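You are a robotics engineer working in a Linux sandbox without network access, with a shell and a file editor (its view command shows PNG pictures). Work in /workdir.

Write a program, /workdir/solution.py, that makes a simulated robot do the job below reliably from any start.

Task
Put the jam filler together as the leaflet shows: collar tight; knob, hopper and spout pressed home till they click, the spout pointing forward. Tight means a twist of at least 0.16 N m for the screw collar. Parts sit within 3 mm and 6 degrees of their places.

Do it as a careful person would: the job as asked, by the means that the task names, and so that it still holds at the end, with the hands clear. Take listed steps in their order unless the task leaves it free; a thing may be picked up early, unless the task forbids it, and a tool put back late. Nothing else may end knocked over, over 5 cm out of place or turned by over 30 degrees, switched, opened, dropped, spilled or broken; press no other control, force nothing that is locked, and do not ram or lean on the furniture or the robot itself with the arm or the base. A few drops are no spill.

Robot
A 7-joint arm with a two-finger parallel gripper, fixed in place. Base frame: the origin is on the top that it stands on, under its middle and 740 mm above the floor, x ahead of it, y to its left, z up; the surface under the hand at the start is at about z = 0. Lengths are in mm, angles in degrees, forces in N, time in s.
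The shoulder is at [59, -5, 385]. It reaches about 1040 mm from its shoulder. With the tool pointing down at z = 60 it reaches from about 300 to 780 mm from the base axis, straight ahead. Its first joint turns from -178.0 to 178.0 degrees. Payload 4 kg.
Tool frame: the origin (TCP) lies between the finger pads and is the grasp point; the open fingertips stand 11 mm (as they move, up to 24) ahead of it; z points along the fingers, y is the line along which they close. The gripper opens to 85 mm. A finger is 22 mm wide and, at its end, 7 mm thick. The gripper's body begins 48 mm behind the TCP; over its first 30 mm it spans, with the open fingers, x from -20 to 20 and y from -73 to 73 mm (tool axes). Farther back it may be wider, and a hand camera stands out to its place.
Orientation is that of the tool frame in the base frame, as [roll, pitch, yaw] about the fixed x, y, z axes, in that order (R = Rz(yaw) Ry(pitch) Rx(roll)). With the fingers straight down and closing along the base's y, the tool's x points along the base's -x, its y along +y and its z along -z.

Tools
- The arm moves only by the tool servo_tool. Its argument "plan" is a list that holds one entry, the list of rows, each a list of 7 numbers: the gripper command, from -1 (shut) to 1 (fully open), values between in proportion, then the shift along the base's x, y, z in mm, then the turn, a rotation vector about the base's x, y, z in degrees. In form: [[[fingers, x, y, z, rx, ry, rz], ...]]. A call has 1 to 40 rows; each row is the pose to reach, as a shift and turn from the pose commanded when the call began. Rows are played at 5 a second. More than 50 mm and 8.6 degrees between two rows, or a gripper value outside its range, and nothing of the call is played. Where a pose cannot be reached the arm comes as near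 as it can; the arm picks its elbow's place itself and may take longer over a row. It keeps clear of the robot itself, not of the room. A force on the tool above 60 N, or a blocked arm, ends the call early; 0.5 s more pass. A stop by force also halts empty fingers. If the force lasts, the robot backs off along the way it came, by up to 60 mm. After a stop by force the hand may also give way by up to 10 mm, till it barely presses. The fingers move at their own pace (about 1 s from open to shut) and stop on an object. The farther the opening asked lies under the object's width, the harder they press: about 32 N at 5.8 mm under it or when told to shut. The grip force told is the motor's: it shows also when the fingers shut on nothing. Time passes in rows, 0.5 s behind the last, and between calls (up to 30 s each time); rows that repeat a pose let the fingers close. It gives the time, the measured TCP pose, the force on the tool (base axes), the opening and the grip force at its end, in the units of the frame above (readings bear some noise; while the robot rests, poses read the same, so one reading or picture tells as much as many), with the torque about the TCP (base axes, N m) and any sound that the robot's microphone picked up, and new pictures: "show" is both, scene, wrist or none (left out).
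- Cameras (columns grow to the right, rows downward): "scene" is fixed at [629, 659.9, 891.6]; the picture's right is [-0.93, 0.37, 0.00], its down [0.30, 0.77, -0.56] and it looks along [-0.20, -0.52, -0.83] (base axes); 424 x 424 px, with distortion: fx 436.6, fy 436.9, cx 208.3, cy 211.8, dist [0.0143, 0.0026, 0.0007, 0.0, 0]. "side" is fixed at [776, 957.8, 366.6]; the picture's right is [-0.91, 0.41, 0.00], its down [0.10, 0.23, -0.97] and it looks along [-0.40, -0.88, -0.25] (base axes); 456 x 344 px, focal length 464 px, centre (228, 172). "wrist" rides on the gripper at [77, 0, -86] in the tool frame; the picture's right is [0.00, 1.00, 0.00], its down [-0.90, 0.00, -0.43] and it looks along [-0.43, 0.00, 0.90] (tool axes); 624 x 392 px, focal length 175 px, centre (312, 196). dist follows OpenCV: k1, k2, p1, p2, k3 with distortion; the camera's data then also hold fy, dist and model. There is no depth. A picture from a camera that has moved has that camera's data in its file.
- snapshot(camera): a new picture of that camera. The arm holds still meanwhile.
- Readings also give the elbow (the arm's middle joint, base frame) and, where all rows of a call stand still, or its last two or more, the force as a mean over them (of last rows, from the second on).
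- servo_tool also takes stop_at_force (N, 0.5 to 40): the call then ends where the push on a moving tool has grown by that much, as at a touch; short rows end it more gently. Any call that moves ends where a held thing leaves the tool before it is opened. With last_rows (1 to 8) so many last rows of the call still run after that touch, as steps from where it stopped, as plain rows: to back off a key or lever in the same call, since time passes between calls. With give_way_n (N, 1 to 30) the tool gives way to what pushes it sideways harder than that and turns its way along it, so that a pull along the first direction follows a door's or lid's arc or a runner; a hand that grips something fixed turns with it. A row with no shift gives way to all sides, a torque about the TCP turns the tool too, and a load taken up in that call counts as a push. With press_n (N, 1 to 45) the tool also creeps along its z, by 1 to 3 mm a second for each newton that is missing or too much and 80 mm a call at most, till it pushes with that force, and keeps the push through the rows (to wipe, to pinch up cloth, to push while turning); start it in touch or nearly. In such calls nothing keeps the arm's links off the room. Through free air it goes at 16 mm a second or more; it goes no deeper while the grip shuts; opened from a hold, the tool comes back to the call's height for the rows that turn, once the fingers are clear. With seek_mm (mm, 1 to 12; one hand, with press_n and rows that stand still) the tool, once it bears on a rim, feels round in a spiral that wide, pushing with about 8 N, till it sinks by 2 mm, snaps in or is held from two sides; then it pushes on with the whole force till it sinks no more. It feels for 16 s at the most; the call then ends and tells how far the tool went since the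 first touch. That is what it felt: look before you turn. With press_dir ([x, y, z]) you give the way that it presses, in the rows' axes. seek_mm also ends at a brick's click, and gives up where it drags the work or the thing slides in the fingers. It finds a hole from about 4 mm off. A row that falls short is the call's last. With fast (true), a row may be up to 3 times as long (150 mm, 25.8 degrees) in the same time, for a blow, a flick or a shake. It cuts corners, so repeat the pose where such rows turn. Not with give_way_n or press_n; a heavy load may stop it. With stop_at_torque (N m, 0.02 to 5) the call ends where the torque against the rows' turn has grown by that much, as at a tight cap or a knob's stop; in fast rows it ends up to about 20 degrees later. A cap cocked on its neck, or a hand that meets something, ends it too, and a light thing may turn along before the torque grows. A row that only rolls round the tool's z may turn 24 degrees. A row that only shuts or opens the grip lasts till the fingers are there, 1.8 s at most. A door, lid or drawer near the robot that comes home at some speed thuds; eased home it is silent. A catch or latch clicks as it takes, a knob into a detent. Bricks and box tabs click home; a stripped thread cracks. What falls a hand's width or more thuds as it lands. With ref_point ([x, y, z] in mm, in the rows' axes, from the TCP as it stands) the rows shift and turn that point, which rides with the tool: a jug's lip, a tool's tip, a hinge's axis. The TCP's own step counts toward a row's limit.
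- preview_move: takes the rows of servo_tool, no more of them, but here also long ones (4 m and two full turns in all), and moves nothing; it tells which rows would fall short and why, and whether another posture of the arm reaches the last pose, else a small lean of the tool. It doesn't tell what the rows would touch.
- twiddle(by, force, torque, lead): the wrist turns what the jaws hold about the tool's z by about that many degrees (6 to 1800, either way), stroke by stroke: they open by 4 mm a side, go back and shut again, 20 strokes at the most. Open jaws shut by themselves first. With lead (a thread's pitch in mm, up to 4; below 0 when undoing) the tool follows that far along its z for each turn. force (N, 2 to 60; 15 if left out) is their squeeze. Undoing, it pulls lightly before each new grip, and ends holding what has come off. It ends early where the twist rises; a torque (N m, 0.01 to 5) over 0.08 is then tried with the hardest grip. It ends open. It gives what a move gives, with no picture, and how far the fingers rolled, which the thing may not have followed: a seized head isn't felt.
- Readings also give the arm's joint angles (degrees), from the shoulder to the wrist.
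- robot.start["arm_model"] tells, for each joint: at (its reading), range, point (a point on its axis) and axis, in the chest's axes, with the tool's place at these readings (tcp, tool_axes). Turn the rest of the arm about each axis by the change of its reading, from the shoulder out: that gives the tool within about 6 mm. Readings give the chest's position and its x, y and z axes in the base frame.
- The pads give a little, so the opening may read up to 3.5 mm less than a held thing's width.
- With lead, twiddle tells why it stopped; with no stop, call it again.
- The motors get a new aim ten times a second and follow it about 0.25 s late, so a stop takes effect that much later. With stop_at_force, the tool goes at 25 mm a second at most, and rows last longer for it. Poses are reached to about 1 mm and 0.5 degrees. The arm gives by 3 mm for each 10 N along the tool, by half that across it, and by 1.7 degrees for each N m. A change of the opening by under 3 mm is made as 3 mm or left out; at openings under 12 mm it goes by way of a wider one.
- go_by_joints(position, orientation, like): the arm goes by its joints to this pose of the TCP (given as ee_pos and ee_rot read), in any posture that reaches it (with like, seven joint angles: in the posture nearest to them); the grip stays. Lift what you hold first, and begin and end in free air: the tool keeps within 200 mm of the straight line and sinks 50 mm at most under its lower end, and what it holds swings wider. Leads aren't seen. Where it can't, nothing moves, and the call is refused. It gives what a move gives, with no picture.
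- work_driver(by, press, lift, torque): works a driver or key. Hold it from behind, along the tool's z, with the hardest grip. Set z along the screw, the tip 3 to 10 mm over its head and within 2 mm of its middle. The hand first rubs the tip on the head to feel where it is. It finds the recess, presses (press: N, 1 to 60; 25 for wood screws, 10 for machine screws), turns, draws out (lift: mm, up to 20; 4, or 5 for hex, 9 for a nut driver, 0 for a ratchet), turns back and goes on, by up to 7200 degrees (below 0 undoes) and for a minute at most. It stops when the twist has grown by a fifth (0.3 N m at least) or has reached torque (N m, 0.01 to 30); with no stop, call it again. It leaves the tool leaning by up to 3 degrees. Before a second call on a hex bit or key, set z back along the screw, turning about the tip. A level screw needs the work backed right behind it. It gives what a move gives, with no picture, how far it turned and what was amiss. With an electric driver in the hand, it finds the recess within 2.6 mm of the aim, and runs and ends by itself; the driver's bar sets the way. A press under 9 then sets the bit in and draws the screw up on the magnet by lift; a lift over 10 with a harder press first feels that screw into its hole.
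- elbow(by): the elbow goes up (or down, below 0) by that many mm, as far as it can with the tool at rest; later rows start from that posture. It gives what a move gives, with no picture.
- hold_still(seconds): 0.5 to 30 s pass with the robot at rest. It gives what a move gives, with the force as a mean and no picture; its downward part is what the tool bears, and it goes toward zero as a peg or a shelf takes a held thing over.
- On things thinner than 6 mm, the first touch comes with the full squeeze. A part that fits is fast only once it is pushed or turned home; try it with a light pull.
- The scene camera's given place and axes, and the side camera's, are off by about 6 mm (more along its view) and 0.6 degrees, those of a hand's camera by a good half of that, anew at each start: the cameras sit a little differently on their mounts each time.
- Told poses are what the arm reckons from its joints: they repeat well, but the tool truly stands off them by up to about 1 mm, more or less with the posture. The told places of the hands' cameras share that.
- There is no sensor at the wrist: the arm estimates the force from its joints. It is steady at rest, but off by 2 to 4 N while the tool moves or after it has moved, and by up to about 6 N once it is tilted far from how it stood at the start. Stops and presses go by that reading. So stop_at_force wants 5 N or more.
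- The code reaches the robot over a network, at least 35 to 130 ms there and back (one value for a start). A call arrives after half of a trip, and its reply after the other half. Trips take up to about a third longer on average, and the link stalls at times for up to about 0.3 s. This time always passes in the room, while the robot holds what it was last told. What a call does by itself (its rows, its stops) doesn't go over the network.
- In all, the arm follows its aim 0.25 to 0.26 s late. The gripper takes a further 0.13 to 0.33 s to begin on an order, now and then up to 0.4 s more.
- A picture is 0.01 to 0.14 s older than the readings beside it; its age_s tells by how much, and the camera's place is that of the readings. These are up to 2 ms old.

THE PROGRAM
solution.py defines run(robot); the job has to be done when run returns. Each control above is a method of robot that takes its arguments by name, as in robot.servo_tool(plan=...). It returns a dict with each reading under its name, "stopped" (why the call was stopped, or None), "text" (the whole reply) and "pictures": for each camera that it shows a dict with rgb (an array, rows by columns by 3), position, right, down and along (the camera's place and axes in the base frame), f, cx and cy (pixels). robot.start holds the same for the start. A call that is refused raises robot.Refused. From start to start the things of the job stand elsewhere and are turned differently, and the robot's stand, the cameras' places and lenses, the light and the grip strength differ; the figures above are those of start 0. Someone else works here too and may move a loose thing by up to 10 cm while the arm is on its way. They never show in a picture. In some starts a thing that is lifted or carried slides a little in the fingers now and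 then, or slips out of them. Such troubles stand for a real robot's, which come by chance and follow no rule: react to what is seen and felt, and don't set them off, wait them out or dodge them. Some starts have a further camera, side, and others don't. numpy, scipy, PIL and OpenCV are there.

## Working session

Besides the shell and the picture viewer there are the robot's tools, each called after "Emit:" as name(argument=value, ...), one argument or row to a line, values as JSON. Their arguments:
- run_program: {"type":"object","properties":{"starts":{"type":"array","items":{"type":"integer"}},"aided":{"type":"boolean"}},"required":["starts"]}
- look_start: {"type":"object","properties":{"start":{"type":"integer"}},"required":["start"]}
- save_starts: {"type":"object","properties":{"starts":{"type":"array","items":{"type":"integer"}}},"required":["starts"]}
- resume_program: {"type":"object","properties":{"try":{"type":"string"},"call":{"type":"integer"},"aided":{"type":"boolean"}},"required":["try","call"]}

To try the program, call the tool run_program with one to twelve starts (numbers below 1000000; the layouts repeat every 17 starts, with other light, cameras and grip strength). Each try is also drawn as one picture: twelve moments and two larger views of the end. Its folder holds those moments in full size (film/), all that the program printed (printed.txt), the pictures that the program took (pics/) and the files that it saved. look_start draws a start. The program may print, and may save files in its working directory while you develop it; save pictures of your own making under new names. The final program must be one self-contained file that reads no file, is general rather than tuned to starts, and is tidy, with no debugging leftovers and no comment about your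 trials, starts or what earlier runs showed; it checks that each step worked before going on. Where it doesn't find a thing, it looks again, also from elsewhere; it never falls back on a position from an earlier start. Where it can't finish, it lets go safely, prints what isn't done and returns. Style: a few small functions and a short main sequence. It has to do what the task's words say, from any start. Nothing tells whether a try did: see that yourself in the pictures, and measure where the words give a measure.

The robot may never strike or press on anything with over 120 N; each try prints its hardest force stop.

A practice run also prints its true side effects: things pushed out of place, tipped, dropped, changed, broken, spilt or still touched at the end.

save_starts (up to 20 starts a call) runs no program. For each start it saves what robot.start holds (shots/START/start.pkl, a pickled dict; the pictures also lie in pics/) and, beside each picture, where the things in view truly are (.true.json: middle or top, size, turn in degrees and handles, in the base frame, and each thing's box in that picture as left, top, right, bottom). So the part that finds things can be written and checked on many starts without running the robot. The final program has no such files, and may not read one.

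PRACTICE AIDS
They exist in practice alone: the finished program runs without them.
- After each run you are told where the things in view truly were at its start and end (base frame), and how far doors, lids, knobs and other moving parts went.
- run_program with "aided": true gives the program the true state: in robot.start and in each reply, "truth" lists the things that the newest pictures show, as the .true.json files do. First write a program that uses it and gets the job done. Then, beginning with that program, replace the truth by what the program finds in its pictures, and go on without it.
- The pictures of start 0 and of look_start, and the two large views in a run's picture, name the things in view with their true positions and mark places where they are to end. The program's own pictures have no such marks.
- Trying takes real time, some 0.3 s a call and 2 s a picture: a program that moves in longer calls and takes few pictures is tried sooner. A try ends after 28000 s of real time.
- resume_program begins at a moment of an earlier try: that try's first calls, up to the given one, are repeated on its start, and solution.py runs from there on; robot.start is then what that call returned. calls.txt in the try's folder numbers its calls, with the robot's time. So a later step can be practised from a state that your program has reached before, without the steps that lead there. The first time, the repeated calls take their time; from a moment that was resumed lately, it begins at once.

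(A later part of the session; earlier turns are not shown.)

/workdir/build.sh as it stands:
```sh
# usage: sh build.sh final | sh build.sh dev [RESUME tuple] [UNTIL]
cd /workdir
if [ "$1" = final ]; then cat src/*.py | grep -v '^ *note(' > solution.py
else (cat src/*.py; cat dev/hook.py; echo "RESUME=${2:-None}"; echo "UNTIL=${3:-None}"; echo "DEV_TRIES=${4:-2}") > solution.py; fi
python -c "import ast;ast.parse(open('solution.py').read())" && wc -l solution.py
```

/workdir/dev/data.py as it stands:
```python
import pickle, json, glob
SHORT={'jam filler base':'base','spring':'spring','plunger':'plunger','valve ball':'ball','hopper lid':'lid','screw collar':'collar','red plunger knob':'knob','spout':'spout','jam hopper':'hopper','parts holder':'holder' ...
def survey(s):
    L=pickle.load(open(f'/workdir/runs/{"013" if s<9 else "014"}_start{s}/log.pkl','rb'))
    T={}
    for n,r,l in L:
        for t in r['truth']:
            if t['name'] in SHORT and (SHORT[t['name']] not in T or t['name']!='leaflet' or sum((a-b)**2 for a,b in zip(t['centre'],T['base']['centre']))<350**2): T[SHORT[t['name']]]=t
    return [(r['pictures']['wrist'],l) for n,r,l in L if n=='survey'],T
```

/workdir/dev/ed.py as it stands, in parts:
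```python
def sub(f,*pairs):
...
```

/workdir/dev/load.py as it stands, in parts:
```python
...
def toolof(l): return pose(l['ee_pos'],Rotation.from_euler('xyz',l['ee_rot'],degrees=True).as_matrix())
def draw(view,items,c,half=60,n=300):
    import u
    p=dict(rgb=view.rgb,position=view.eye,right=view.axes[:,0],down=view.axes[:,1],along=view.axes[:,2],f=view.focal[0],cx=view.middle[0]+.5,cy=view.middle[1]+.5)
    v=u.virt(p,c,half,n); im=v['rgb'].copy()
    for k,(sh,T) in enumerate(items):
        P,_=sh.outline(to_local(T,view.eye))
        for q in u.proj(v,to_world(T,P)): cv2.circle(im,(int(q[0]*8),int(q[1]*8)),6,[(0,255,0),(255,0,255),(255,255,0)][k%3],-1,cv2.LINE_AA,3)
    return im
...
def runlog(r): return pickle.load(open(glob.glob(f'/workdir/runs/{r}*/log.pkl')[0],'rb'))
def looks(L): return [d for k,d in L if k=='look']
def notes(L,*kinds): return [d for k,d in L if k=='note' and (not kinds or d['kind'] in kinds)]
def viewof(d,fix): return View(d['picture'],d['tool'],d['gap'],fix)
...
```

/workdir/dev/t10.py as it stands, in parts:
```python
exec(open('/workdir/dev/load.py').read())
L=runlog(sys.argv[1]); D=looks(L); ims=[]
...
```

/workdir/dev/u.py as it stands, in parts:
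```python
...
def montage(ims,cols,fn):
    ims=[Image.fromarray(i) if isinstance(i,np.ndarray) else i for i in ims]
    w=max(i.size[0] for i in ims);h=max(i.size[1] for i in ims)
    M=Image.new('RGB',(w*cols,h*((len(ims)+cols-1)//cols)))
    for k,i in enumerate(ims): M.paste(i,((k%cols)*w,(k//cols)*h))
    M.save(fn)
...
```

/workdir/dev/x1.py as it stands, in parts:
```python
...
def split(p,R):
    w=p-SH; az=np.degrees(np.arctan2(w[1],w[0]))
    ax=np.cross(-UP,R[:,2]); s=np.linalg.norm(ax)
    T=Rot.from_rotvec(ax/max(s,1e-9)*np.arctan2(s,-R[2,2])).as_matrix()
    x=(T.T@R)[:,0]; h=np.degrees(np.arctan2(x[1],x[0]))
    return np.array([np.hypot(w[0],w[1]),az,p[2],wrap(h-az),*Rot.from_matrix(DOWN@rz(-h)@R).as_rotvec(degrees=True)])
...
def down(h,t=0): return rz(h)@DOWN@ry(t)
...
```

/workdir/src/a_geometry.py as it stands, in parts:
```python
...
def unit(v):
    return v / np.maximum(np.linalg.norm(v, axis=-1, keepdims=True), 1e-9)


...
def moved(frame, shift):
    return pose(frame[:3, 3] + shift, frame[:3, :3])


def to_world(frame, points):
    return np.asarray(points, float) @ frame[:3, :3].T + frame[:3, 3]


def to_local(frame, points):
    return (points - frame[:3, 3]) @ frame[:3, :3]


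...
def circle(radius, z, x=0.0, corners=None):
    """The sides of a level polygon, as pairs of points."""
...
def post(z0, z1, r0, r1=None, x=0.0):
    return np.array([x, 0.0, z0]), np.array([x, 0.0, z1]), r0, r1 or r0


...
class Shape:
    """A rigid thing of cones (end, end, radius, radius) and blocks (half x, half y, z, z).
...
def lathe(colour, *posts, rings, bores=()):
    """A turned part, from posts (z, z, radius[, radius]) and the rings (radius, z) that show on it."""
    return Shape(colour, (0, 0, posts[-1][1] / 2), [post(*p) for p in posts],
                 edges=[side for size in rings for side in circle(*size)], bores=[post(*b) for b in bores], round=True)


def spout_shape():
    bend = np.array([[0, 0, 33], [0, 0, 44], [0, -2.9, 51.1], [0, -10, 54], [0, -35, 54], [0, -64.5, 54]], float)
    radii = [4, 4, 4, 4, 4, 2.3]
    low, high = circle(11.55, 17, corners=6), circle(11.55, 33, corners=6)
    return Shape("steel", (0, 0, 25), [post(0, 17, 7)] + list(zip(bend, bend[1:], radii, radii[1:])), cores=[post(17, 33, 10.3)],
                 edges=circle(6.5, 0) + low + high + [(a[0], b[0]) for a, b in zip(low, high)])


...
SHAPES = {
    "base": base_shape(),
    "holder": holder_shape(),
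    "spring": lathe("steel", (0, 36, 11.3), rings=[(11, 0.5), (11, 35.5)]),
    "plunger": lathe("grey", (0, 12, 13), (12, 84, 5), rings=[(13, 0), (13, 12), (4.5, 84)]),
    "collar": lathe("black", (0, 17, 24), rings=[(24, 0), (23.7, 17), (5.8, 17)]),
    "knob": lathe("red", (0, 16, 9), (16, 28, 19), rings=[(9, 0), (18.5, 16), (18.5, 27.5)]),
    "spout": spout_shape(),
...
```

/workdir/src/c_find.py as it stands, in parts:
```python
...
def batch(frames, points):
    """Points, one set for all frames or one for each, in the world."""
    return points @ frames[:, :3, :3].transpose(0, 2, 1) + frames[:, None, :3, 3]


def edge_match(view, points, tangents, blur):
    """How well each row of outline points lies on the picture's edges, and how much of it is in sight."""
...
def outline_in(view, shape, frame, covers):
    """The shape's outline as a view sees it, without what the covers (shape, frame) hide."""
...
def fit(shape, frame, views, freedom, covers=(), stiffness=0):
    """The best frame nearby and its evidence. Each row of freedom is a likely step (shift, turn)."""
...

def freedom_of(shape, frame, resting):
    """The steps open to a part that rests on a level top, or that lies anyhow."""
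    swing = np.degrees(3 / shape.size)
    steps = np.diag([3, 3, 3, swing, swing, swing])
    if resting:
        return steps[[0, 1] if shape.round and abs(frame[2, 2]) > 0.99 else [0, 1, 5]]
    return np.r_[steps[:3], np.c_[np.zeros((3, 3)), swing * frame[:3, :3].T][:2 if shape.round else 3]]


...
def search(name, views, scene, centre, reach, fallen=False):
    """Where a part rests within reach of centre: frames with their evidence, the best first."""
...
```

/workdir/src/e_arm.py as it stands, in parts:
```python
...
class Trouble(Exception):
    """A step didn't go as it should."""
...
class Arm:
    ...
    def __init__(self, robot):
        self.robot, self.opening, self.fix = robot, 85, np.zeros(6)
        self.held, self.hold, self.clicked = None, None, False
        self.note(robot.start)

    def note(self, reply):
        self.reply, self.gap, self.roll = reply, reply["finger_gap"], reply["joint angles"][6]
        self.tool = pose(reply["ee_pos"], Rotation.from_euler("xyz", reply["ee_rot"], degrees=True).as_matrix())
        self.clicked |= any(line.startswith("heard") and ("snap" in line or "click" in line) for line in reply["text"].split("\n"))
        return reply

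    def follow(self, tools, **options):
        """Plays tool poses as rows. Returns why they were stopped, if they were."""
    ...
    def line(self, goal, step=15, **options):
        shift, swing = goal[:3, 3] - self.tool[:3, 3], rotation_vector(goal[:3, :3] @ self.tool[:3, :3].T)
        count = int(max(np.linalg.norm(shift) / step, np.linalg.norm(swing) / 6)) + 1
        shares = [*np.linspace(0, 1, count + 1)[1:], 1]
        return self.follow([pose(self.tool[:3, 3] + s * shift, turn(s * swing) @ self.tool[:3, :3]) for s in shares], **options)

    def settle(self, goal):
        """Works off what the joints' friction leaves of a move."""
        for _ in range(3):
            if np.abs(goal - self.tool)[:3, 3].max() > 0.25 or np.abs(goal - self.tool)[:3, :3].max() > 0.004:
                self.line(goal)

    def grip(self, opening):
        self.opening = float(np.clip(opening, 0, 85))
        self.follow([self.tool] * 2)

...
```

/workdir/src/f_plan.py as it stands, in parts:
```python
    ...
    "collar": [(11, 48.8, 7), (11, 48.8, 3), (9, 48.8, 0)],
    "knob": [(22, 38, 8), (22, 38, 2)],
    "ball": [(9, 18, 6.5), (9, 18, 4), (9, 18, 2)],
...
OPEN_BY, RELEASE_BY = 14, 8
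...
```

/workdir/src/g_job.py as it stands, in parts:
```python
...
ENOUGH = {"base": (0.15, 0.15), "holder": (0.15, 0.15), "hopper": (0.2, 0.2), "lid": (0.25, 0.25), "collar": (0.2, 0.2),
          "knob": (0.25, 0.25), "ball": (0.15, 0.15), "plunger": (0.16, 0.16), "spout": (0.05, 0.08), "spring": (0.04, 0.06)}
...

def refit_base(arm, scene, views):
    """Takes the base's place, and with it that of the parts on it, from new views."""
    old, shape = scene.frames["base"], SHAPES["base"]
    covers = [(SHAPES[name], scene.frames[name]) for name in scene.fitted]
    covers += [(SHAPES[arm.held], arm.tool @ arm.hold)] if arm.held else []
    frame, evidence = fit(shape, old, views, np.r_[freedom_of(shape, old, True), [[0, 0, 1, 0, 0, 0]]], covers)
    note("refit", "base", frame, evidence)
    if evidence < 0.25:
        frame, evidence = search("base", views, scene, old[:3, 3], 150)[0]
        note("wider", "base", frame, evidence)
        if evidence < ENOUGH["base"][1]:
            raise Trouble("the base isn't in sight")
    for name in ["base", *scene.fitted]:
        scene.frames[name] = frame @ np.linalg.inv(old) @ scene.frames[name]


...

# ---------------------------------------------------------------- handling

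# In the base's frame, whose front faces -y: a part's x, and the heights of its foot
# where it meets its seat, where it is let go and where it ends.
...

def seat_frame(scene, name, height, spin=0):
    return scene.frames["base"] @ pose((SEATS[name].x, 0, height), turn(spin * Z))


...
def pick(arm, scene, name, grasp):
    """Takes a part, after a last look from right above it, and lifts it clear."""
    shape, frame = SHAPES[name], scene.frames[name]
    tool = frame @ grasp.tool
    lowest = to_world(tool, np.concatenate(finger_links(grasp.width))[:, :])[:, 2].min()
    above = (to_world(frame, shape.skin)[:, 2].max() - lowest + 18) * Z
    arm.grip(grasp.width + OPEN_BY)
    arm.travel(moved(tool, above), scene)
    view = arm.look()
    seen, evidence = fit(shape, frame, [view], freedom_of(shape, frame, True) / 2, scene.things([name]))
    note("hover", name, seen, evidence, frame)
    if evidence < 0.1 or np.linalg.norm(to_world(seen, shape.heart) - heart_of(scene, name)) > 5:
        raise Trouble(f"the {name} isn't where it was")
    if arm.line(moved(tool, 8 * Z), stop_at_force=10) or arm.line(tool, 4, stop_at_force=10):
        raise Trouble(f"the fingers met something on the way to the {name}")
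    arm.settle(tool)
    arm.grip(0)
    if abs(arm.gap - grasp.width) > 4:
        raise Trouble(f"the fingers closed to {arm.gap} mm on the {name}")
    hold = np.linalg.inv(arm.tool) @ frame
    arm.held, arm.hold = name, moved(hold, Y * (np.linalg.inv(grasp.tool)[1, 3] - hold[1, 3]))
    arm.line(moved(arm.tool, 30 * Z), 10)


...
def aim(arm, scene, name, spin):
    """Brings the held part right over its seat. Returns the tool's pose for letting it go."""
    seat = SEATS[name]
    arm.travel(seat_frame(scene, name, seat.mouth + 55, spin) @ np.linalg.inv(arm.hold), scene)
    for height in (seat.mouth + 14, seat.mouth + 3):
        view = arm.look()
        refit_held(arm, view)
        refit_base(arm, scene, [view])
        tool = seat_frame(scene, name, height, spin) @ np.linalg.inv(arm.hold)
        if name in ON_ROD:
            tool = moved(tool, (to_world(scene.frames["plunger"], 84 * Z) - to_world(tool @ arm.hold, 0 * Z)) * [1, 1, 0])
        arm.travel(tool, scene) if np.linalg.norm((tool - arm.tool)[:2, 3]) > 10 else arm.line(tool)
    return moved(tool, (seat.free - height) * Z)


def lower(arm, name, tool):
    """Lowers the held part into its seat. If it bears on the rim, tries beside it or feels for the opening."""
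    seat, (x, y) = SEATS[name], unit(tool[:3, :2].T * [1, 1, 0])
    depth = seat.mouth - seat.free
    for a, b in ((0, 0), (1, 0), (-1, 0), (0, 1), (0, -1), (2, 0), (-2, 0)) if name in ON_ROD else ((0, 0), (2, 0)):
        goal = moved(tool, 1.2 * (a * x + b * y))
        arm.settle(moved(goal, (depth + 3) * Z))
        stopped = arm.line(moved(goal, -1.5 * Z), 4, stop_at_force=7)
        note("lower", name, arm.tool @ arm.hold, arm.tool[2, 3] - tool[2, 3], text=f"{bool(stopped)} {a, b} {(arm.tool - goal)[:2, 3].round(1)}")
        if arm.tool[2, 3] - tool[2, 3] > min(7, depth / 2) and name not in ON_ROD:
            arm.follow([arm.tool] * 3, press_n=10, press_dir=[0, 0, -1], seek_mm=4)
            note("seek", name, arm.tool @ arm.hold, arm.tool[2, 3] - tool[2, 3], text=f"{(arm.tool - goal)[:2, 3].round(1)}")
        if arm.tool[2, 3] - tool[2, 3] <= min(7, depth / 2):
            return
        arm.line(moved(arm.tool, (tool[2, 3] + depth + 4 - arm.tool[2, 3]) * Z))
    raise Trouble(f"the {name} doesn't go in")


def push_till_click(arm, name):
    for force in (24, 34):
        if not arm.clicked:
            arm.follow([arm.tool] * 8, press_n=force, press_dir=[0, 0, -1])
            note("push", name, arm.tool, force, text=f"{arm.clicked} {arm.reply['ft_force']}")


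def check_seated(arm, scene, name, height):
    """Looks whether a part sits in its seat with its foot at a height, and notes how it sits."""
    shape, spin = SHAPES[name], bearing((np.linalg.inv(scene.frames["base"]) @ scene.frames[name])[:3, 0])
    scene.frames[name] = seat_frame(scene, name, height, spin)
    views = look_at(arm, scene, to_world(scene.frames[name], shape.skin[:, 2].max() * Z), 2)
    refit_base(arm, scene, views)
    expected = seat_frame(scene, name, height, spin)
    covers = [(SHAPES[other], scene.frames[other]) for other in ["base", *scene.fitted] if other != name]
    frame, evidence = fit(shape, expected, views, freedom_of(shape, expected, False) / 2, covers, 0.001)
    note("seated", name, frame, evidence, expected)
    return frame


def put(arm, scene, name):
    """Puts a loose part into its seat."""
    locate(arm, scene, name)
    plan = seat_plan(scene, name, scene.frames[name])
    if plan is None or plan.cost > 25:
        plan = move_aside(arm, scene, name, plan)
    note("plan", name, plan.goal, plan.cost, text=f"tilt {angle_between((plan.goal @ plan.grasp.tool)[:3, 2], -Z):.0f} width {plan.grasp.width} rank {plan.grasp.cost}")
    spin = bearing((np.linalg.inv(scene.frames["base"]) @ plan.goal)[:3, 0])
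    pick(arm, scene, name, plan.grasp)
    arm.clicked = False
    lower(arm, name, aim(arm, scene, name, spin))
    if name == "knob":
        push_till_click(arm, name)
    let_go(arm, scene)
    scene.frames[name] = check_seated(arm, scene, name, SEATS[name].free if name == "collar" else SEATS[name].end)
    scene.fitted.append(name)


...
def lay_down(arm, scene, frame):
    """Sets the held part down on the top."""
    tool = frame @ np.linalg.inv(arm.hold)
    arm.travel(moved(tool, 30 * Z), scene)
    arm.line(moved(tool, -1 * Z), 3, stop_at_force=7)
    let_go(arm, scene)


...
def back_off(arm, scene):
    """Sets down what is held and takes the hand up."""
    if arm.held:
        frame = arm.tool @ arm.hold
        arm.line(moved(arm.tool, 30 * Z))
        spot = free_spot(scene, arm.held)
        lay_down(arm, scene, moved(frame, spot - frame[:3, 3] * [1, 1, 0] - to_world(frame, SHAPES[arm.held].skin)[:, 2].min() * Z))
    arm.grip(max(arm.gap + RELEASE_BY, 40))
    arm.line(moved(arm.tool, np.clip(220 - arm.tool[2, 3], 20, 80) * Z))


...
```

View /workdir/v/a.png

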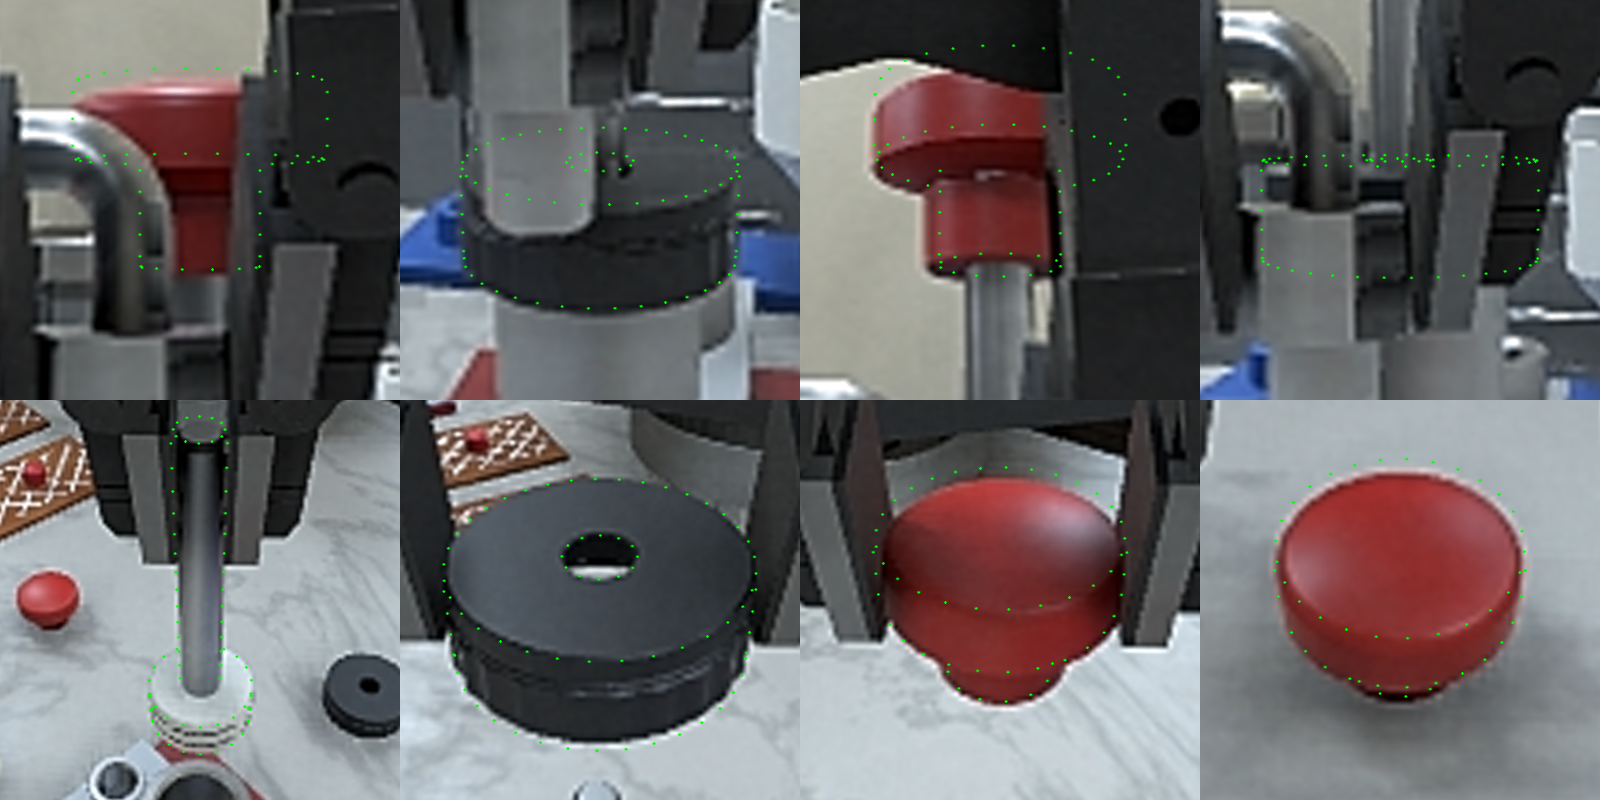

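```bash
cd /workdir && cat > dev/t11.py <<'E'
exec(open('/workdir/dev/load.py').read())
def spout2(p):
    pr,pz,h0,h1,hr,r,top=p
    bend = np.array([[0, 0, h1], [0, 0, top-10], [0, -2.9, top-2.9], [0, -10, top], [0, -35, top], [0, -64.5, top]], float)
    radii = [r]*5+[2.3]
    low, high = circle(hr, h0, corners=6), circle(hr, h1, corners=6)
    return Shape("steel", (0, 0, 25), [post(pz, h0, pr)] + list(zip(bend, bend[1:], radii, radii[1:])), cores=[post(h0, h1, 10.3)],
                 edges=circle(pr-.5, pz) + low + high + [(a[0], b[0]) for a, b in zip(low, high)])
M={'knob':([9.3,0,15,18.7,25,18.4],lambda p:lathe('red',(0,p[2],p[0]),(p[2],p[4],p[3]),rings=[(p[0],p[1]),(p[3],p[2]),(p[5],p[4])])),
   'collar':([24,24,0,23.7,17,5.8],lambda p:lathe('black',(0,p[4],p[0]),rings=[(p[1],p[2]),(p[3],p[4]),(p[5],p[4])])),
   'plunger':([13,0,12,5,84,4.5],lambda p:lathe('grey',(0,p[2],p[0]),(p[2],p[4],p[3]),rings=[(p[0],p[1]),(p[0],p[2]),(p[5],p[4])])),
   'hopper':([16,24,17,46,44.5,100,41],lambda p:lathe("grey", (0, p[1], p[0]), (p[1], p[3], p[2], p[4]), (p[3], p[5], p[4]),rings=[(p[4], p[5]), (p[6], p[5]), (p[4], p[3])], bores=[(46, 150, p[6])])),
   'lid':([39,7,11,46,8,27,12,34],lambda p:lathe("red", (0, p[1], p[0]), (p[1], p[2], p[3]), (p[2], p[5], p[4]), (p[5], p[7], p[6]), rings=[(p[3]-.5, p[1]), (p[3]-.5, p[2]), (p[6], p[7])])),
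   'spout':([7,0,17,33,11.55,4,54],spout2)}
def samples(name,runs):
    out=[]
    for r in runs:
        L=runlog(r); D=looks(L); N=[n for n in notes(L) if n['name']==name]
        for i,n in enumerate(N):
            if n['kind']=='hover' and n['value']>.15:
                k=[i for i,d in enumerate(D) if d['call']==n['call']][0]; V=[viewof(d,n['fix']) for d in D[k-2-(name=='spout'):k+1]]
                F=n['before']; out.append([V,F,freedom_of(SHAPES[name],F,name!='spout')/4,0,F])
                for h in [h for h in N[i:] if h['kind']=='held'][:1]:
                    d=[d for d in D if d['call']==h['call']][0]; x,y,z=d['tool'][:3,:3].T; o=np.zeros(3)
                    out.append([[viewof(d,h['fix'])],h['before'],np.array([[*.7*x,*o],[*.5*y,*o],[*.5*z,*o],[*o,*.7*y]]+[[*o,*4*h['before'][:3,2]]]*(name=='spout')),.02,h['before']])
    return out
def score(sh,S):
    t=0
    for V,_,_,_,F in S:
        for v in V:
            P,T=outline_in(v,sh,F,())
            m,s=edge_match(v,batch(F[None],P),(T@F[:3,:3].T)[None],0); t+=m[0]
    return t/sum(len(s[0]) for s in S)
for name in sys.argv[1].split(','):
    p,mk=M[name]; p=np.array(p,float); S=samples(name,sys.argv[2].split(','))
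    for it in range(5):
        sh=mk(p)
        for s in S: s[4]=fit(sh,s[1],s[0],s[2],(),s[3])[0]
        if it==0: print(name,len(S),'start',round(score(sh,S),3))
        for i in range(len(p)):
            c=[p+np.eye(len(p))[i]*d for d in (-.8,-.4,-.2,-.1,0,.1,.2,.4,.8)]; p=c[np.argmax([score(mk(q),S) for q in c])]
    print(name,p,round(score(mk(p),S),3),flush=True)
E
(OMP_NUM_THREADS=1 python dev/t11.py knob,collar 017_start2,016_start10 & OMP_NUM_THREADS=1 python dev/t11.py plunger,spout 017_start2,016_start10; wait)
```

```text
knob 4 start 0.538
knob [10.1 -0.5 14.8 18.7 25.  18.2] 0.556
plunger 4 start 0.425
plunger [12.7  0.2 12.3  5.1 83.3  3. ] 0.443
collar 4 start 0.583
collar [24.3 24.   1.4 23.3 17.1  5.8] 0.597
spout 2 start 0.306
spout [ 7.    0.8  17.6  32.9  11.35  2.5  53.6 ] 0.348
```

```bash
cd /workdir && cat dev/ed.py && cat > /tmp/e.py <<'E'
exec(open('/workdir/dev/ed.py').read())
sub('a_','''lathe("grey", (0, 12, 13), (12, 84, 5), rings=[(13, 0), (13, 12), (4.5, 84)])''','''lathe("grey", (0, 12, 12.8), (12, 84, 5), rings=[(12.7, 0), (12.7, 12.3), (4.2, 83.5)])''',
'''lathe("black", (0, 17, 24), rings=[(24, 0), (23.7, 17), (5.8, 17)])''','''lathe("black", (0, 17, 24.3), rings=[(24, 1.2), (23.4, 17), (5.8, 17)])''',
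'''lathe("red", (0, 16, 9), (16, 28, 19), rings=[(9, 0), (18.5, 16), (18.5, 27.5)])''','''lathe("red", (0, 15, 10), (15, 25, 18.7), rings=[(10, 0), (18.7, 15), (18.3, 25)])''',
'circle(11.55, 17, corners=6), circle(11.55, 33, corners=6)','circle(11.4, 17.3, corners=6), circle(11.4, 33, corners=6)',
'circle(6.5, 0) + low','circle(6.5, 0.6) + low')
sub('c_','''def freedom_of(''','''def refit(shape, frame, views, usual, unusual, covers=()):
    """Fits a thing that is expected at a frame. The unusual steps are taken only where they match clearly better."""
    near, far = fit(shape, frame, views, usual, covers, 0.02), fit(shape, frame, views, unusual, covers, 0.001)
    return far if far[1] > 1.25 * near[1] + 0.02 else near


def steps_of(shifts, turns=()):
    return np.array([[*shift, 0, 0, 0] for shift in shifts] + [[0, 0, 0, *swing] for swing in turns], float)


def freedom_of(''')
sub('f_','"knob": [(22, 38, 8), (22, 38, 2)]','"knob": [(20, 38, 6), (20, 38, 2)]')
sub('e_','self.held, self.hold, self.clicked = None, None, False','self.held, self.hold, self.taken_from, self.clicked = None, None, None, False')
sub('g_',('def refit_base(','# ---------------------------------------------------------------- handling'),'''def covers_of(arm, scene, name):
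    """What may hide a part of the filler from the camera."""
    covers = [(SHAPES[other], scene.frames[other]) for other in ["base", *scene.fitted] if other != name]
    return covers + ([(SHAPES[arm.held], arm.tool @ arm.hold)] if arm.held else [])


def refit_base(arm, scene, views):
    """Takes the base's place, and with it that of the parts on it, from new views."""
    old, usual = scene.frames["base"], steps_of([X, Y, 0.7 * Z], [0.3 * Z])
    frame, evidence = refit(SHAPES["base"], old, views, usual, steps_of([4 * X, 4 * Y], [2 * Z]), covers_of(arm, scene, "base"))
    note("refit", "base", frame, evidence)
    if evidence < 0.25:
        frame, evidence = search("base", views, scene, old[:3, 3], 150)[0]
        note("wider", "base", frame, evidence)
        if evidence < ENOUGH["base"][1]:
            raise Trouble("the base isn't in sight")
    for name in ["base", *scene.fitted]:
        scene.frames[name] = frame @ np.linalg.inv(old) @ scene.frames[name]


def refit_rod(arm, scene, views):
    """Takes the place of the plunger, which has some play in the barrel, from new views."""
    scene.frames["plunger"], evidence = fit(SHAPES["plunger"], scene.frames["plunger"], views, steps_of([0.7 * X, 0.7 * Y]),
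                                            covers_of(arm, scene, "plunger"), 0.01)
    note("refit", "plunger", scene.frames["plunger"], evidence)


def refit_held(arm, view):
    """Takes from a view how the held part sits. One view tells no depth, so a slide is taken to have gone down."""
    x, y, z = arm.tool[:3, :3].T
    frame = arm.tool @ arm.hold
    spin = [4 * frame[:3, 2]] * (arm.held == "spout")
    usual = steps_of([0.7 * x, 0.4 * y, 0.4 * z], [0.7 * y] + spin)
    frame, evidence = refit(SHAPES[arm.held], frame, [view], usual, steps_of([0.3 * x, 0.4 * y, 4 * np.cross(y, np.cross(y, Z))], [4 * y] + spin))
    note("held", arm.held, frame, evidence, arm.tool @ arm.hold)
    arm.hold = np.linalg.inv(arm.tool) @ frame


''',
('# In the base\'s frame, whose front','def seat_frame'),'''# In the base's frame, whose front faces -y: a part's x, the heights of its foot where it meets
# its seat, where it is let go and where it ends, and how far off the middle it still goes in.
Seat = namedtuple("Seat", "x mouth free end play")
SEATS = {"spring": Seat(24, 105, 88, 45, 2.5), "plunger": Seat(24, 105, 81, 81, 1.8), "collar": Seat(24, 152, 99, 93.5, 1.2),
         "knob": Seat(24, 165, 153, 153, 1.2), "spout": Seat(72, 60, 46.5, 44, 1.3), "ball": Seat(-56, 66, 62, 26, 3),
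         "hopper": Seat(-56, 60, 45, 45, 1.6), "lid": Seat(-56, 145, 138, 138, 2.2)}
ON_ROD = ("collar", "knob")

# Where a part is tried, in steps of its play toward the camera and across, with a new look before each round.
PROBES = [[(0, 0), (1, 0), (-1, 0), (0, 1), (0, -1)],
          [(0, 0), (2, 0), (-2, 0), (1, 1), (-1, 1), (1, -1), (-1, -1), (3, 0), (-3, 0)]]


''',
'''    arm.held, arm.hold = name, moved(hold, Y * (np.linalg.inv(grasp.tool)[1, 3] - hold[1, 3]))
''','''    arm.held, arm.hold, arm.taken_from = name, moved(hold, Y * (np.linalg.inv(grasp.tool)[1, 3] - hold[1, 3])), frame
''',
'''        if name in ON_ROD:
            tool = moved''','''        if name in ON_ROD:
            refit_rod(arm, scene, [view])
            tool = moved''',
('def lower(','def push_till_click'),'''def lower(arm, name, tool):
    """Lowers the held part to a pose in its seat, or lifts it again if it bears on the rim. Tells whether it went in."""
    depth = SEATS[name].mouth - SEATS[name].free
    arm.settle(moved(tool, (depth + 3) * Z))
    heights = [*np.arange(depth + 1, max(depth - 9, -1), -2), *np.arange(depth - 11, -1, -4), -1.5, -1.5]
    arm.follow([moved(tool, height * Z) for height in heights], stop_at_force=7)
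    note("lower", name, arm.tool @ arm.hold, arm.tool[2, 3] - tool[2, 3], text=f"{bool(arm.reply['stopped'])} {(arm.tool - tool)[:2, 3].round(1)} {arm.reply['ft_force']}")
    if arm.tool[2, 3] - tool[2, 3] <= min(7, depth / 2):
        return True
    arm.line(moved(arm.tool, (tool[2, 3] + depth + 4 - arm.tool[2, 3]) * Z))
    return False


def insert(arm, scene, name, spin):
    """Gets the held part into its seat."""
    for probes in PROBES:
        tool = aim(arm, scene, name, spin)
        aside = unit(np.array([np.cross(tool[:3, 1], -Z), tool[:3, 1] * [1, 1, 0]])) * SEATS[name].play
        if any(lower(arm, name, moved(tool, probe @ aside)) for probe in np.array(probes)):
            return
    raise Trouble(f"the {name} doesn't go in")


''',
('''    covers = [(SHAPES[other], scene.frames[other]) for other in ["base", *scene.fitted] if other != name]
    frame, evidence = fit(shape, expected''','''    note("seated"'''),'''    usual = steps_of([X, Y, Z], [5 * Z] * (name == "spout"))
    frame, evidence = refit(shape, expected, views, usual, freedom_of(shape, expected, False), covers_of(arm, scene, name))
''',
'lower(arm, name, aim(arm, scene, name, spin))','insert(arm, scene, name, spin)',
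('''        frame = arm.tool @ arm.hold
        arm.line(moved(arm.tool, 30 * Z))
        spot''','''    arm.grip(max(arm.gap + RELEASE_BY, 40))'''),'''        arm.line(moved(arm.tool, 30 * Z))
        lay_down(arm, scene, arm.taken_from)
''')
E
python /tmp/e.py; sh build.sh dev "('016_start2',172)" None 2
```

```text
def sub(f,*pairs):
    p=f'/workdir/src/{f}'; import glob; p=glob.glob(p+'*')[0]; s=open(p).read()
    for a,b in zip(pairs[::2],pairs[1::2]):
        if isinstance(a,tuple):
            i=s.index(a[0]); j=s.index(a[1],i) if a[1] else len(s); s=s[:i]+b+s[j:]
        else:
            assert s.count(a)==1,(s.count(a),a); s=s.replace(a,b)
    open(p,'w').write(s)
1293 solution.py
```

Emit:
resume_program(
  try="016_start2",
  call=172,
  aided=true,
)

```text
start 2: the program ran to its end; ended at 914 s after 339 calls; force stops 0; side effects: none; picture: runs/018_start2/film.png
truly, at the start (base frame, mm): jam filler base middle [512.0, 37.0, 53.0], turned -133.0 degrees; spring middle [399.0, 178.0, 18.0], turned -157.0 degrees; plunger middle [340.0, -16.0, 42.0], turned -50.0 degrees; valve ball middle [430.0, -96.0, 9.0], turned 115.0 degrees; hopper lid middle [470.0, 218.0, 17.0], turned 45.0 degrees; screw collar middle [373.0, 107.0, 9.0], turned 21.0 degrees; red plunger knob middle [318.0, -84.0, 14.0], turned 166.0 degrees; spout middle [509.0, 317.0, 7.0], turned -57.0 degrees; jam hopper middle [696.0, 136.0, 60.0], turned 45.0 degrees; parts holder middle [643.0, 188.0, 13.0], turned -135.0 degrees; leaflet middle [626.0, -175.0, 133.0], turned -135.0 degrees
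truly, at the end (base frame, mm): jam filler base middle [512.0, 37.0, 53.0], turned -133.0 degrees; plunger middle [495.0, 19.0, 123.0], turned -32.0 degrees; valve ball middle [548.0, 77.0, 35.0], turned -160.0 degrees; hopper lid middle [470.0, 218.0, 17.0], turned 45.0 degrees; screw collar middle [495.0, 19.0, 102.0], turned 27.0 degrees; red plunger knob middle [495.0, 19.0, 167.0], turned 168.0 degrees; spout middle [444.0, 2.0, 74.0], turned -135.0 degrees; jam hopper middle [696.0, 136.0, 60.0], turned 45.0 degrees; parts holder middle [643.0, 188.0, 13.0], turned -135.0 degrees; leaflet middle [626.0, -175.0, 133.0], turned -135.0 degrees
put spout: the spout doesn't go in
put hopper: the hopper wasn't found
put hopper: the hopper wasn't found
Not done: put hopper, press_home hopper, put lid
```

```bash
cd /workdir && cut -c1-170 runs/018_start2/trace.txt
```

```text
--- 172 put spout
178  14s close spout 0.16 err [ 1.6 -0.4  0. ] tilt 89/90 yaw 10.5 
178  14s plan spout 11.53  tilt 45 width 22 rank 1.0
181  22s hover spout 0.26 err [ 1.5 -0.2  0. ] tilt 89/90 yaw 10.8 d [-0.2  0.2  0. ] 
188  40s held spout 0.30 err [-2.1 -2.1 -2.3] tilt 7/2 yaw 0.8 d [7.2 5.1 0.6] 
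188  41s refit base 0.41 err [1.1 0.5 0.1] tilt 0/0 yaw -0.0 
190  44s held spout 0.28 err [-1.3 -2.9 -3. ] tilt 0/6 yaw 0.9 d [-0.1 -0.1 -0.3] 
190  44s refit base 0.34 err [0.9 0.7 0.1] tilt 0/0 yaw -0.1 
195  51s lower spout 12.70  True [0.3 0.4] [-0.1, 2.2, 1.4]
200  57s lower spout 12.20  True [-0.2  0. ] [-1.5, 1.8, 0.9]
205  63s lower spout 12.60  True [ 0.1 -0.2] [-1.5, 0.1, 0.7]
210  69s lower spout 12.80  True [-0.1 -0.3] [0.4, 1.7, 2.2]
215  75s lower spout 12.50  True [-0.4  0.3] [0.7, 0.0, 0.3]
218  79s held spout 0.25 err [-0.5 -2.7 -0.9] tilt 0/4 yaw 1.6 d [-0.  -0.  -0.2] 
218  80s refit base 0.42 err [ 0.8  0.6 -0. ] tilt 0/0 yaw -0.1 
220  82s held spout 0.23 err [-1.3 -2.7 -1.6] tilt 0/4 yaw 1.1 d [-0.1 -0.1 -0.2] 
220  83s refit base 0.35 err [ 0.8  0.6 -0.1] tilt 0/0 yaw -0.1 
224  87s lower spout 13.15  True [-0.2 -0.3] [-0.2, 1.0, 2.9]
229  92s lower spout 12.85  True [-0.1 -0. ] [0.2, 1.0, 1.2]
234  98s lower spout 13.35  True [0.4 0.1] [-1.2, 3.0, -1.1]
239 103s lower spout 13.15  True [0.3 0.5] [1.0, 2.0, -0.4]
244 107s lower spout 13.05  True [ 0.1 -1.3] [-0.5, 2.1, 0.4]
249 112s lower spout 12.75  True [-0.  -1.1] [1.4, 3.0, 1.1]
254 116s lower spout 12.95  True [-0.7 -0.4] [0.0, 1.9, -0.3]
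259 121s lower spout 9.15  True [-0.6 -1. ] [-3.0, 0.8, -1.3]
264 128s lower spout 13.15  True [0.3 0.3] [-0.7, 2.0, 1.4]
put spout: the spout doesn't go in
279 167s close spout 0.20 err [ 0.4  1.8 -3.9] tilt 90/90 yaw 0.1 
279 167s plan spout 11.27  tilt 38 width 22 rank 1.0
282 175s hover spout 0.27 err [ 2.6  1.7 -3.9] tilt 90/90 yaw 3.5 d [ 2.2 -0.1  0. ] 
290 200s held spout 0.31 err [ 0.   0.3 -0.4] tilt 1/2 yaw -0.0 d [-1.6 -3.3  0.7] 
290 200s refit base 0.45 err [ 0.5  0.2 -0.2] tilt 0/0 yaw -0.1 
292 204s held spout 0.30 err [0.7 0.2 0.5] tilt 0/2 yaw 0.0 d [0.1 0.2 0.2] 
292 204s refit base 0.42 err [ 0.3 -0.1 -0.1] tilt 0/0 yaw -0.1 
297 214s lower spout -1.54  False [0.  0.2] [-0.1, 1.7, 1.7]
303 232s refit base 0.38 err [ 0.6  0.1 -0.1] tilt 0/0 yaw -0.1 
303 232s seated spout 0.24 err [  3.   -2.3 -11.4] tilt 4/4 yaw 9.7 d [ 14.4   5.6 -10.8] 
--- 303 point_forward spout
303 232s turn spout -21.19  6 of 6
315 263s refit base 0.40 err [ 0.8  0.3 -0.1] tilt 0/0 yaw -0.1 
315 264s seated spout 0.29 err [ 0.7  0.3 -0.6] tilt 0/4 yaw 1.4 d [0.1 0.2 0. ] 
--- 315 press_home spout
323      * ['heard: snap'] None [461.8, -14.5, 123.5] 0.0
323 283s push spout 24.00  True [-1.4, -2.3, 23.7]
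--- 324 put ball
328 296s close ball 0.46 err [ 0.9 -0.1  0. ] tilt 0/0 
328 297s plan ball 5.17  tilt 0 width 18 rank 0.5
331 302s hover ball 0.50 err [ 1.1 -0.1  0. ] tilt 0/0 d [ 0.2 -0.   0. ] 
340 320s held ball 0.43 err [ 0.8  0.  -2.7] tilt 0/1 d [ 0.4 -1.3  0.3] 
340 321s refit base 0.49 err [ 1.   0.6 -0.1] tilt 0/0 yaw -0.1 
342 324s held ball 0.43 err [ 0.9 -0.7 -1.8] tilt 0/2 d [ 0.3 -0.3  0. ] 
342 324s refit base 0.50 err [ 1.   0.6 -0.1] tilt 0/0 yaw -0.1 
347 332s lower ball -1.48  False [-0.1  0.6] [1.7, 1.6, -0.4]
353 344s refit base 0.49 err [ 1.   0.6 -0. ] tilt 0/0 yaw -0.1 
353 344s seated ball 0.37 err [1.1 0.3 8.8] tilt 16/45 d [-2.2 -1.2  8.3] 
--- 353 put hopper
357 352s close hopper 0.16 err [1. 0. 0.] tilt 0/0 
357 354s wider hopper 0.16 err [ 1. -0.  0.] tilt 0/0 
371 385s survey hopper 0.43 err [1.5 0.6 0. ] tilt 0/0 
375 399s close hopper 0.18 err [1.1 0.7 0. ] tilt 0/0 
375 400s wider hopper 0.18 err [1.1 0.7 0. ] tilt 0/0 
389 431s survey hopper 0.18 err [-242.3   -1.1  -15.5] tilt 90/0 
403 462s survey hopper 0.12 err [ 58.4  97.9 -15.5] tilt 90/0 
417 493s survey hopper 0.44 err [1.4 0.6 0. ] tilt 0/0 
421 506s close hopper 0.16 err [ 1.4 -0.1  0. ] tilt 0/0 
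421 507s wider hopper 0.14 err [127.6  30.1 -15.5] tilt 90/0 
put hopper: the hopper wasn't found
437 540s survey hopper 0.44 err [1.5 0.6 0. ] tilt 0/0 
441 553s close hopper 0.17 err [1.1 0.9 0. ] tilt 0/0 
441 554s wider hopper 0.14 err [-138.6   23.   -15.5] tilt 90/0 
455 586s survey hopper 0.42 err [1.4 0.5 0. ] tilt 0/0 
459 596s close hopper 0.16 err [ 1.3 -0.   0. ] tilt 0/0 
459 597s wider hopper 0.14 err [127.2  30.8 -15.5] tilt 90/0 
473 622s survey hopper 0.46 err [2.  0.8 0. ] tilt 0/0 
477 631s close hopper 0.18 err [1.  0.6 0. ] tilt 0/0 
477 632s wider hopper 0.15 err [-8.8  9.5  0. ] tilt 180/0 
491 660s survey hopper 0.12 err [ 58.3  97.8 -15.5] tilt 90/0 
505 686s survey hopper 0.43 err [1.3 0.4 0. ] tilt 0/0 
509 695s close hopper 0.19 err [1.  0.7 0. ] tilt 0/0 
509 697s wider hopper 0.19 err [1.  0.7 0. ] tilt 0/0 
put hopper: the hopper wasn't found
Not done: put hopper, press_home hopper, put lid
```

View /workdir/runs/018_start2/film.png

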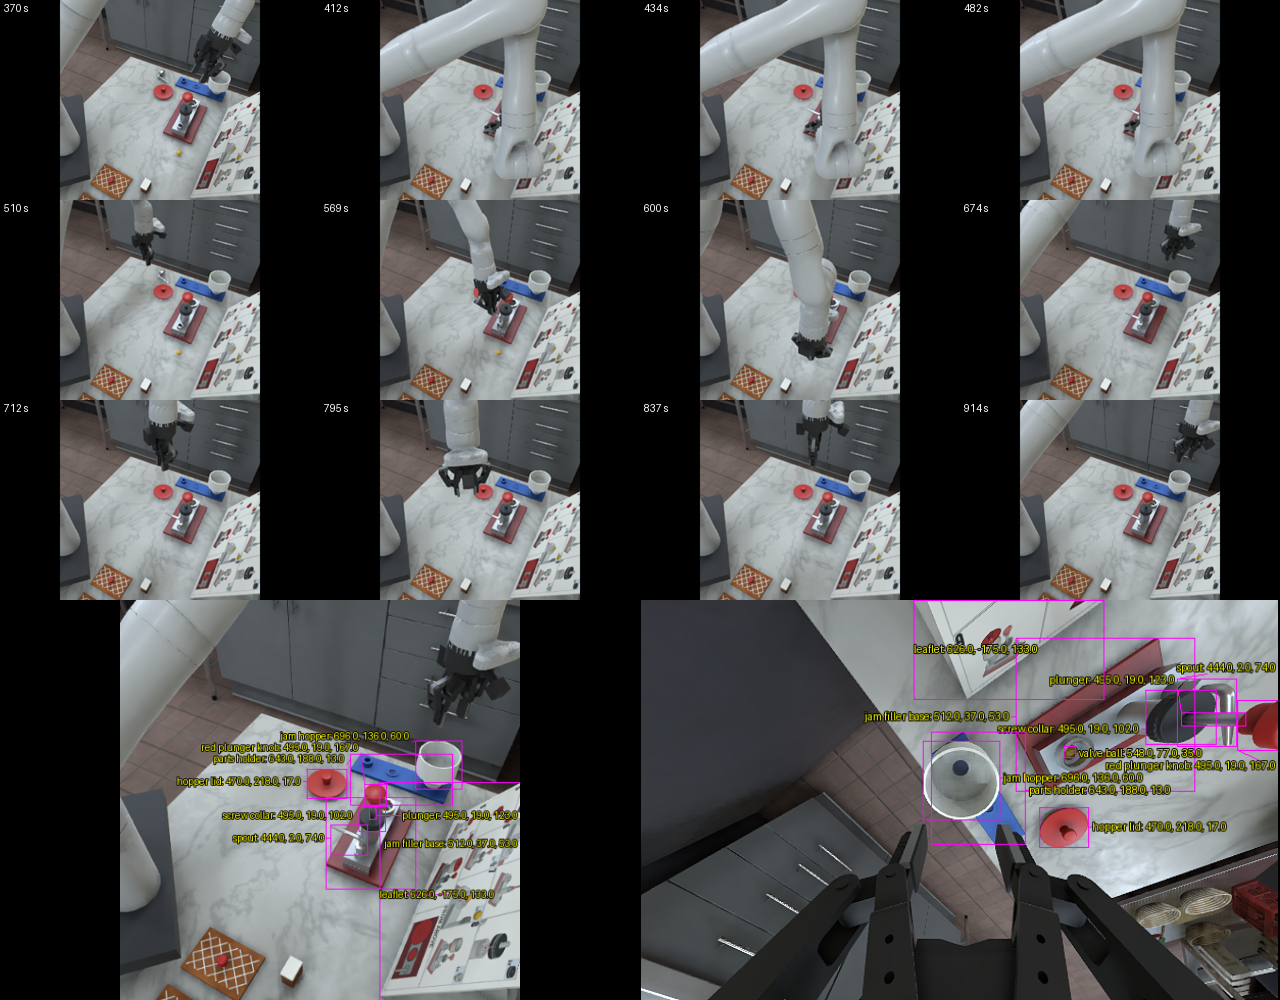

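```bash
cd /workdir && cat > /tmp/a.py <<'E'
exec(open('/workdir/dev/load.py').read())
L=runlog('018_start2'); D=looks(L); ims=[]
for n in notes(L,'held','hover','seated'):
    if n['name']!='spout' or n['call'] not in (181,188,190,220,282,290,303,315): continue
    d=[d for d in D if d['call']==n['call']][0]; v=viewof(d,n['fix']); sh=SHAPES[n['name']]
    c=to_world(n['before'],sh.heart); h=50
    ims+=[draw(v,[(sh,n['before']),(sh,n['frame'])],c,h,400)]
montage(ims,4,'v/a.png')
for k,d in L:
    if k=='move' and (181<d['call']<200 or 282<d['call']<302):
        r=d['reply']; t=d['truth']['spout']; T=toolof(r)
        print(d['call'],r['ee_pos'],r['finger_gap'],r['grip_force'],t['centre'],t['tilt'],t['yaw'],to_local(T,np.array(t['centre'])))
E
python /tmp/a.py
```

```text
182 [484.1, 333.1, 36.0] 36.0 0.0 [509.0, 317.0, 7.0] 90 -57.0 [-12.66  24.57  30.92]
183 [484.3, 333.5, 28.6] 36.0 0.0 [509.0, 317.0, 7.0] 90 -57.0 [-7.87 25.41 25.33]
184 [484.2, 333.4, 28.7] 22.4 40.3 [509.0, 316.0, 7.0] 90 -58.0 [-8.32 26.33 25.03]
185 [484.0, 333.7, 58.7] 22.4 40.2 [508.0, 317.0, 37.0] 90 -58.0 [-8.47 25.31 24.77]
186 [455.1, -30.0, 158.3] 20.0 39.2 [453.0, 11.0, 147.0] 2 -151.0 [-16.15  23.04  31.96]
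187 [455.3, -30.0, 158.7] 20.0 39.6 [454.0, 11.0, 148.0] 2 -151.0 [-16.89  22.29  31.86]
189 [457.7, -34.2, 113.2] 20.0 39.4 [445.0, 6.0, 106.0] 6 -134.0 [-17.11  22.46  32.13]
191 [457.7, -33.5, 103.6] 20.0 39.7 [445.0, 6.0, 95.0] 5 -134.0 [-16.07  22.29  32.26]
192 [457.8, -34.4, 102.2] 20.0 40.3 [444.0, 5.0, 95.0] 6 -134.0 [-16.53  23.27  31.3 ]
193 [458.2, -33.5, 103.3] 20.0 40.0 [445.0, 6.0, 96.0] 6 -134.0 [-16.62  22.65  31.6 ]
194 [457.5, -34.5, 103.2] 20.0 39.6 [444.0, 5.0, 95.0] 6 -134.0 [-16.01  23.05  31.97]
195 [458.0, -33.4, 99.1] 20.0 40.1 [445.0, 6.0, 91.0] 6 -134.0 [-16.02  22.51  31.99]
196 [457.8, -32.9, 103.9] 20.0 39.6 [445.0, 7.0, 96.0] 6 -134.0 [-16.5   22.44  32.29]
197 [457.0, -35.5, 102.5] 20.0 39.8 [444.0, 4.0, 95.0] 6 -134.0 [-16.49  22.52  31.72]
198 [456.6, -35.3, 103.0] 20.0 40.0 [444.0, 5.0, 95.0] 6 -134.0 [-16.72  22.74  32.41]
199 [458.3, -34.6, 102.8] 20.0 39.8 [445.0, 5.0, 95.0] 6 -134.0 [-16.33  22.84  31.9 ]
283 [482.7, 331.1, 33.6] 35.5 0.0 [510.0, 315.0, 7.0] 90 -58.0 [-12.29  26.82  29.01]
284 [483.3, 331.8, 25.6] 35.5 0.1 [510.0, 315.0, 7.0] 90 -58.0 [-6.8  27.27 23.47]
285 [483.3, 331.8, 25.6] 35.5 0.0 [510.0, 315.0, 7.0] 90 -58.0 [-6.53 27.39 23.41]
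286 [483.3, 331.7, 25.7] 22.7 40.0 [510.0, 316.0, 7.0] 90 -58.0 [-6.24 26.44 23.9 ]
287 [483.2, 331.8, 56.1] 22.7 39.7 [509.0, 316.0, 37.0] 90 -57.0 [-7.06 26.06 23.48]
288 [457.0, -28.4, 159.5] 22.7 40.1 [442.0, 0.0, 145.0] 2 -124.0 [-6.55 25.61 23.3 ]
289 [457.3, -28.5, 159.8] 22.7 39.7 [442.0, 0.0, 145.0] 2 -124.0 [-6.38 25.89 23.54]
291 [453.4, -27.7, 118.7] 22.7 39.6 [442.0, 3.0, 103.0] 2 -133.0 [-5.87 26.53 24.09]
293 [453.7, -27.5, 107.8] 22.7 39.6 [443.0, 3.0, 93.0] 2 -134.0 [-6.45 26.02 23.35]
294 [454.3, -28.8, 107.8] 22.7 40.3 [443.0, 1.0, 92.0] 2 -133.0 [-5.29 25.96 23.74]
295 [453.7, -27.4, 107.5] 22.7 40.1 [443.0, 3.0, 92.0] 2 -133.0 [-6.14 25.79 24.  ]
296 [453.5, -28.5, 107.2] 22.7 39.1 [443.0, 2.0, 92.0] 2 -133.0 [-6.48 25.68 23.87]
297 [453.8, -27.9, 89.5] 22.7 39.6 [443.0, 3.0, 75.0] 2 -134.0 [-6.84 26.33 23.27]
298 [453.7, -27.7, 89.5] 31.2 0.2 [443.0, 3.0, 74.0] 4 -134.0 [-6.28 26.17 23.93]
299 [454.3, -28.1, 130.1] 31.2 0.1 [455.0, 11.0, 74.0] 4 -164.0 [ 7.09 21.46 64.54]
300 [398.0, 25.1, 215.6] 31.2 0.1 [455.0, 11.0, 74.0] 4 -164.0 [ 55.71 -18.05 141.66]
```

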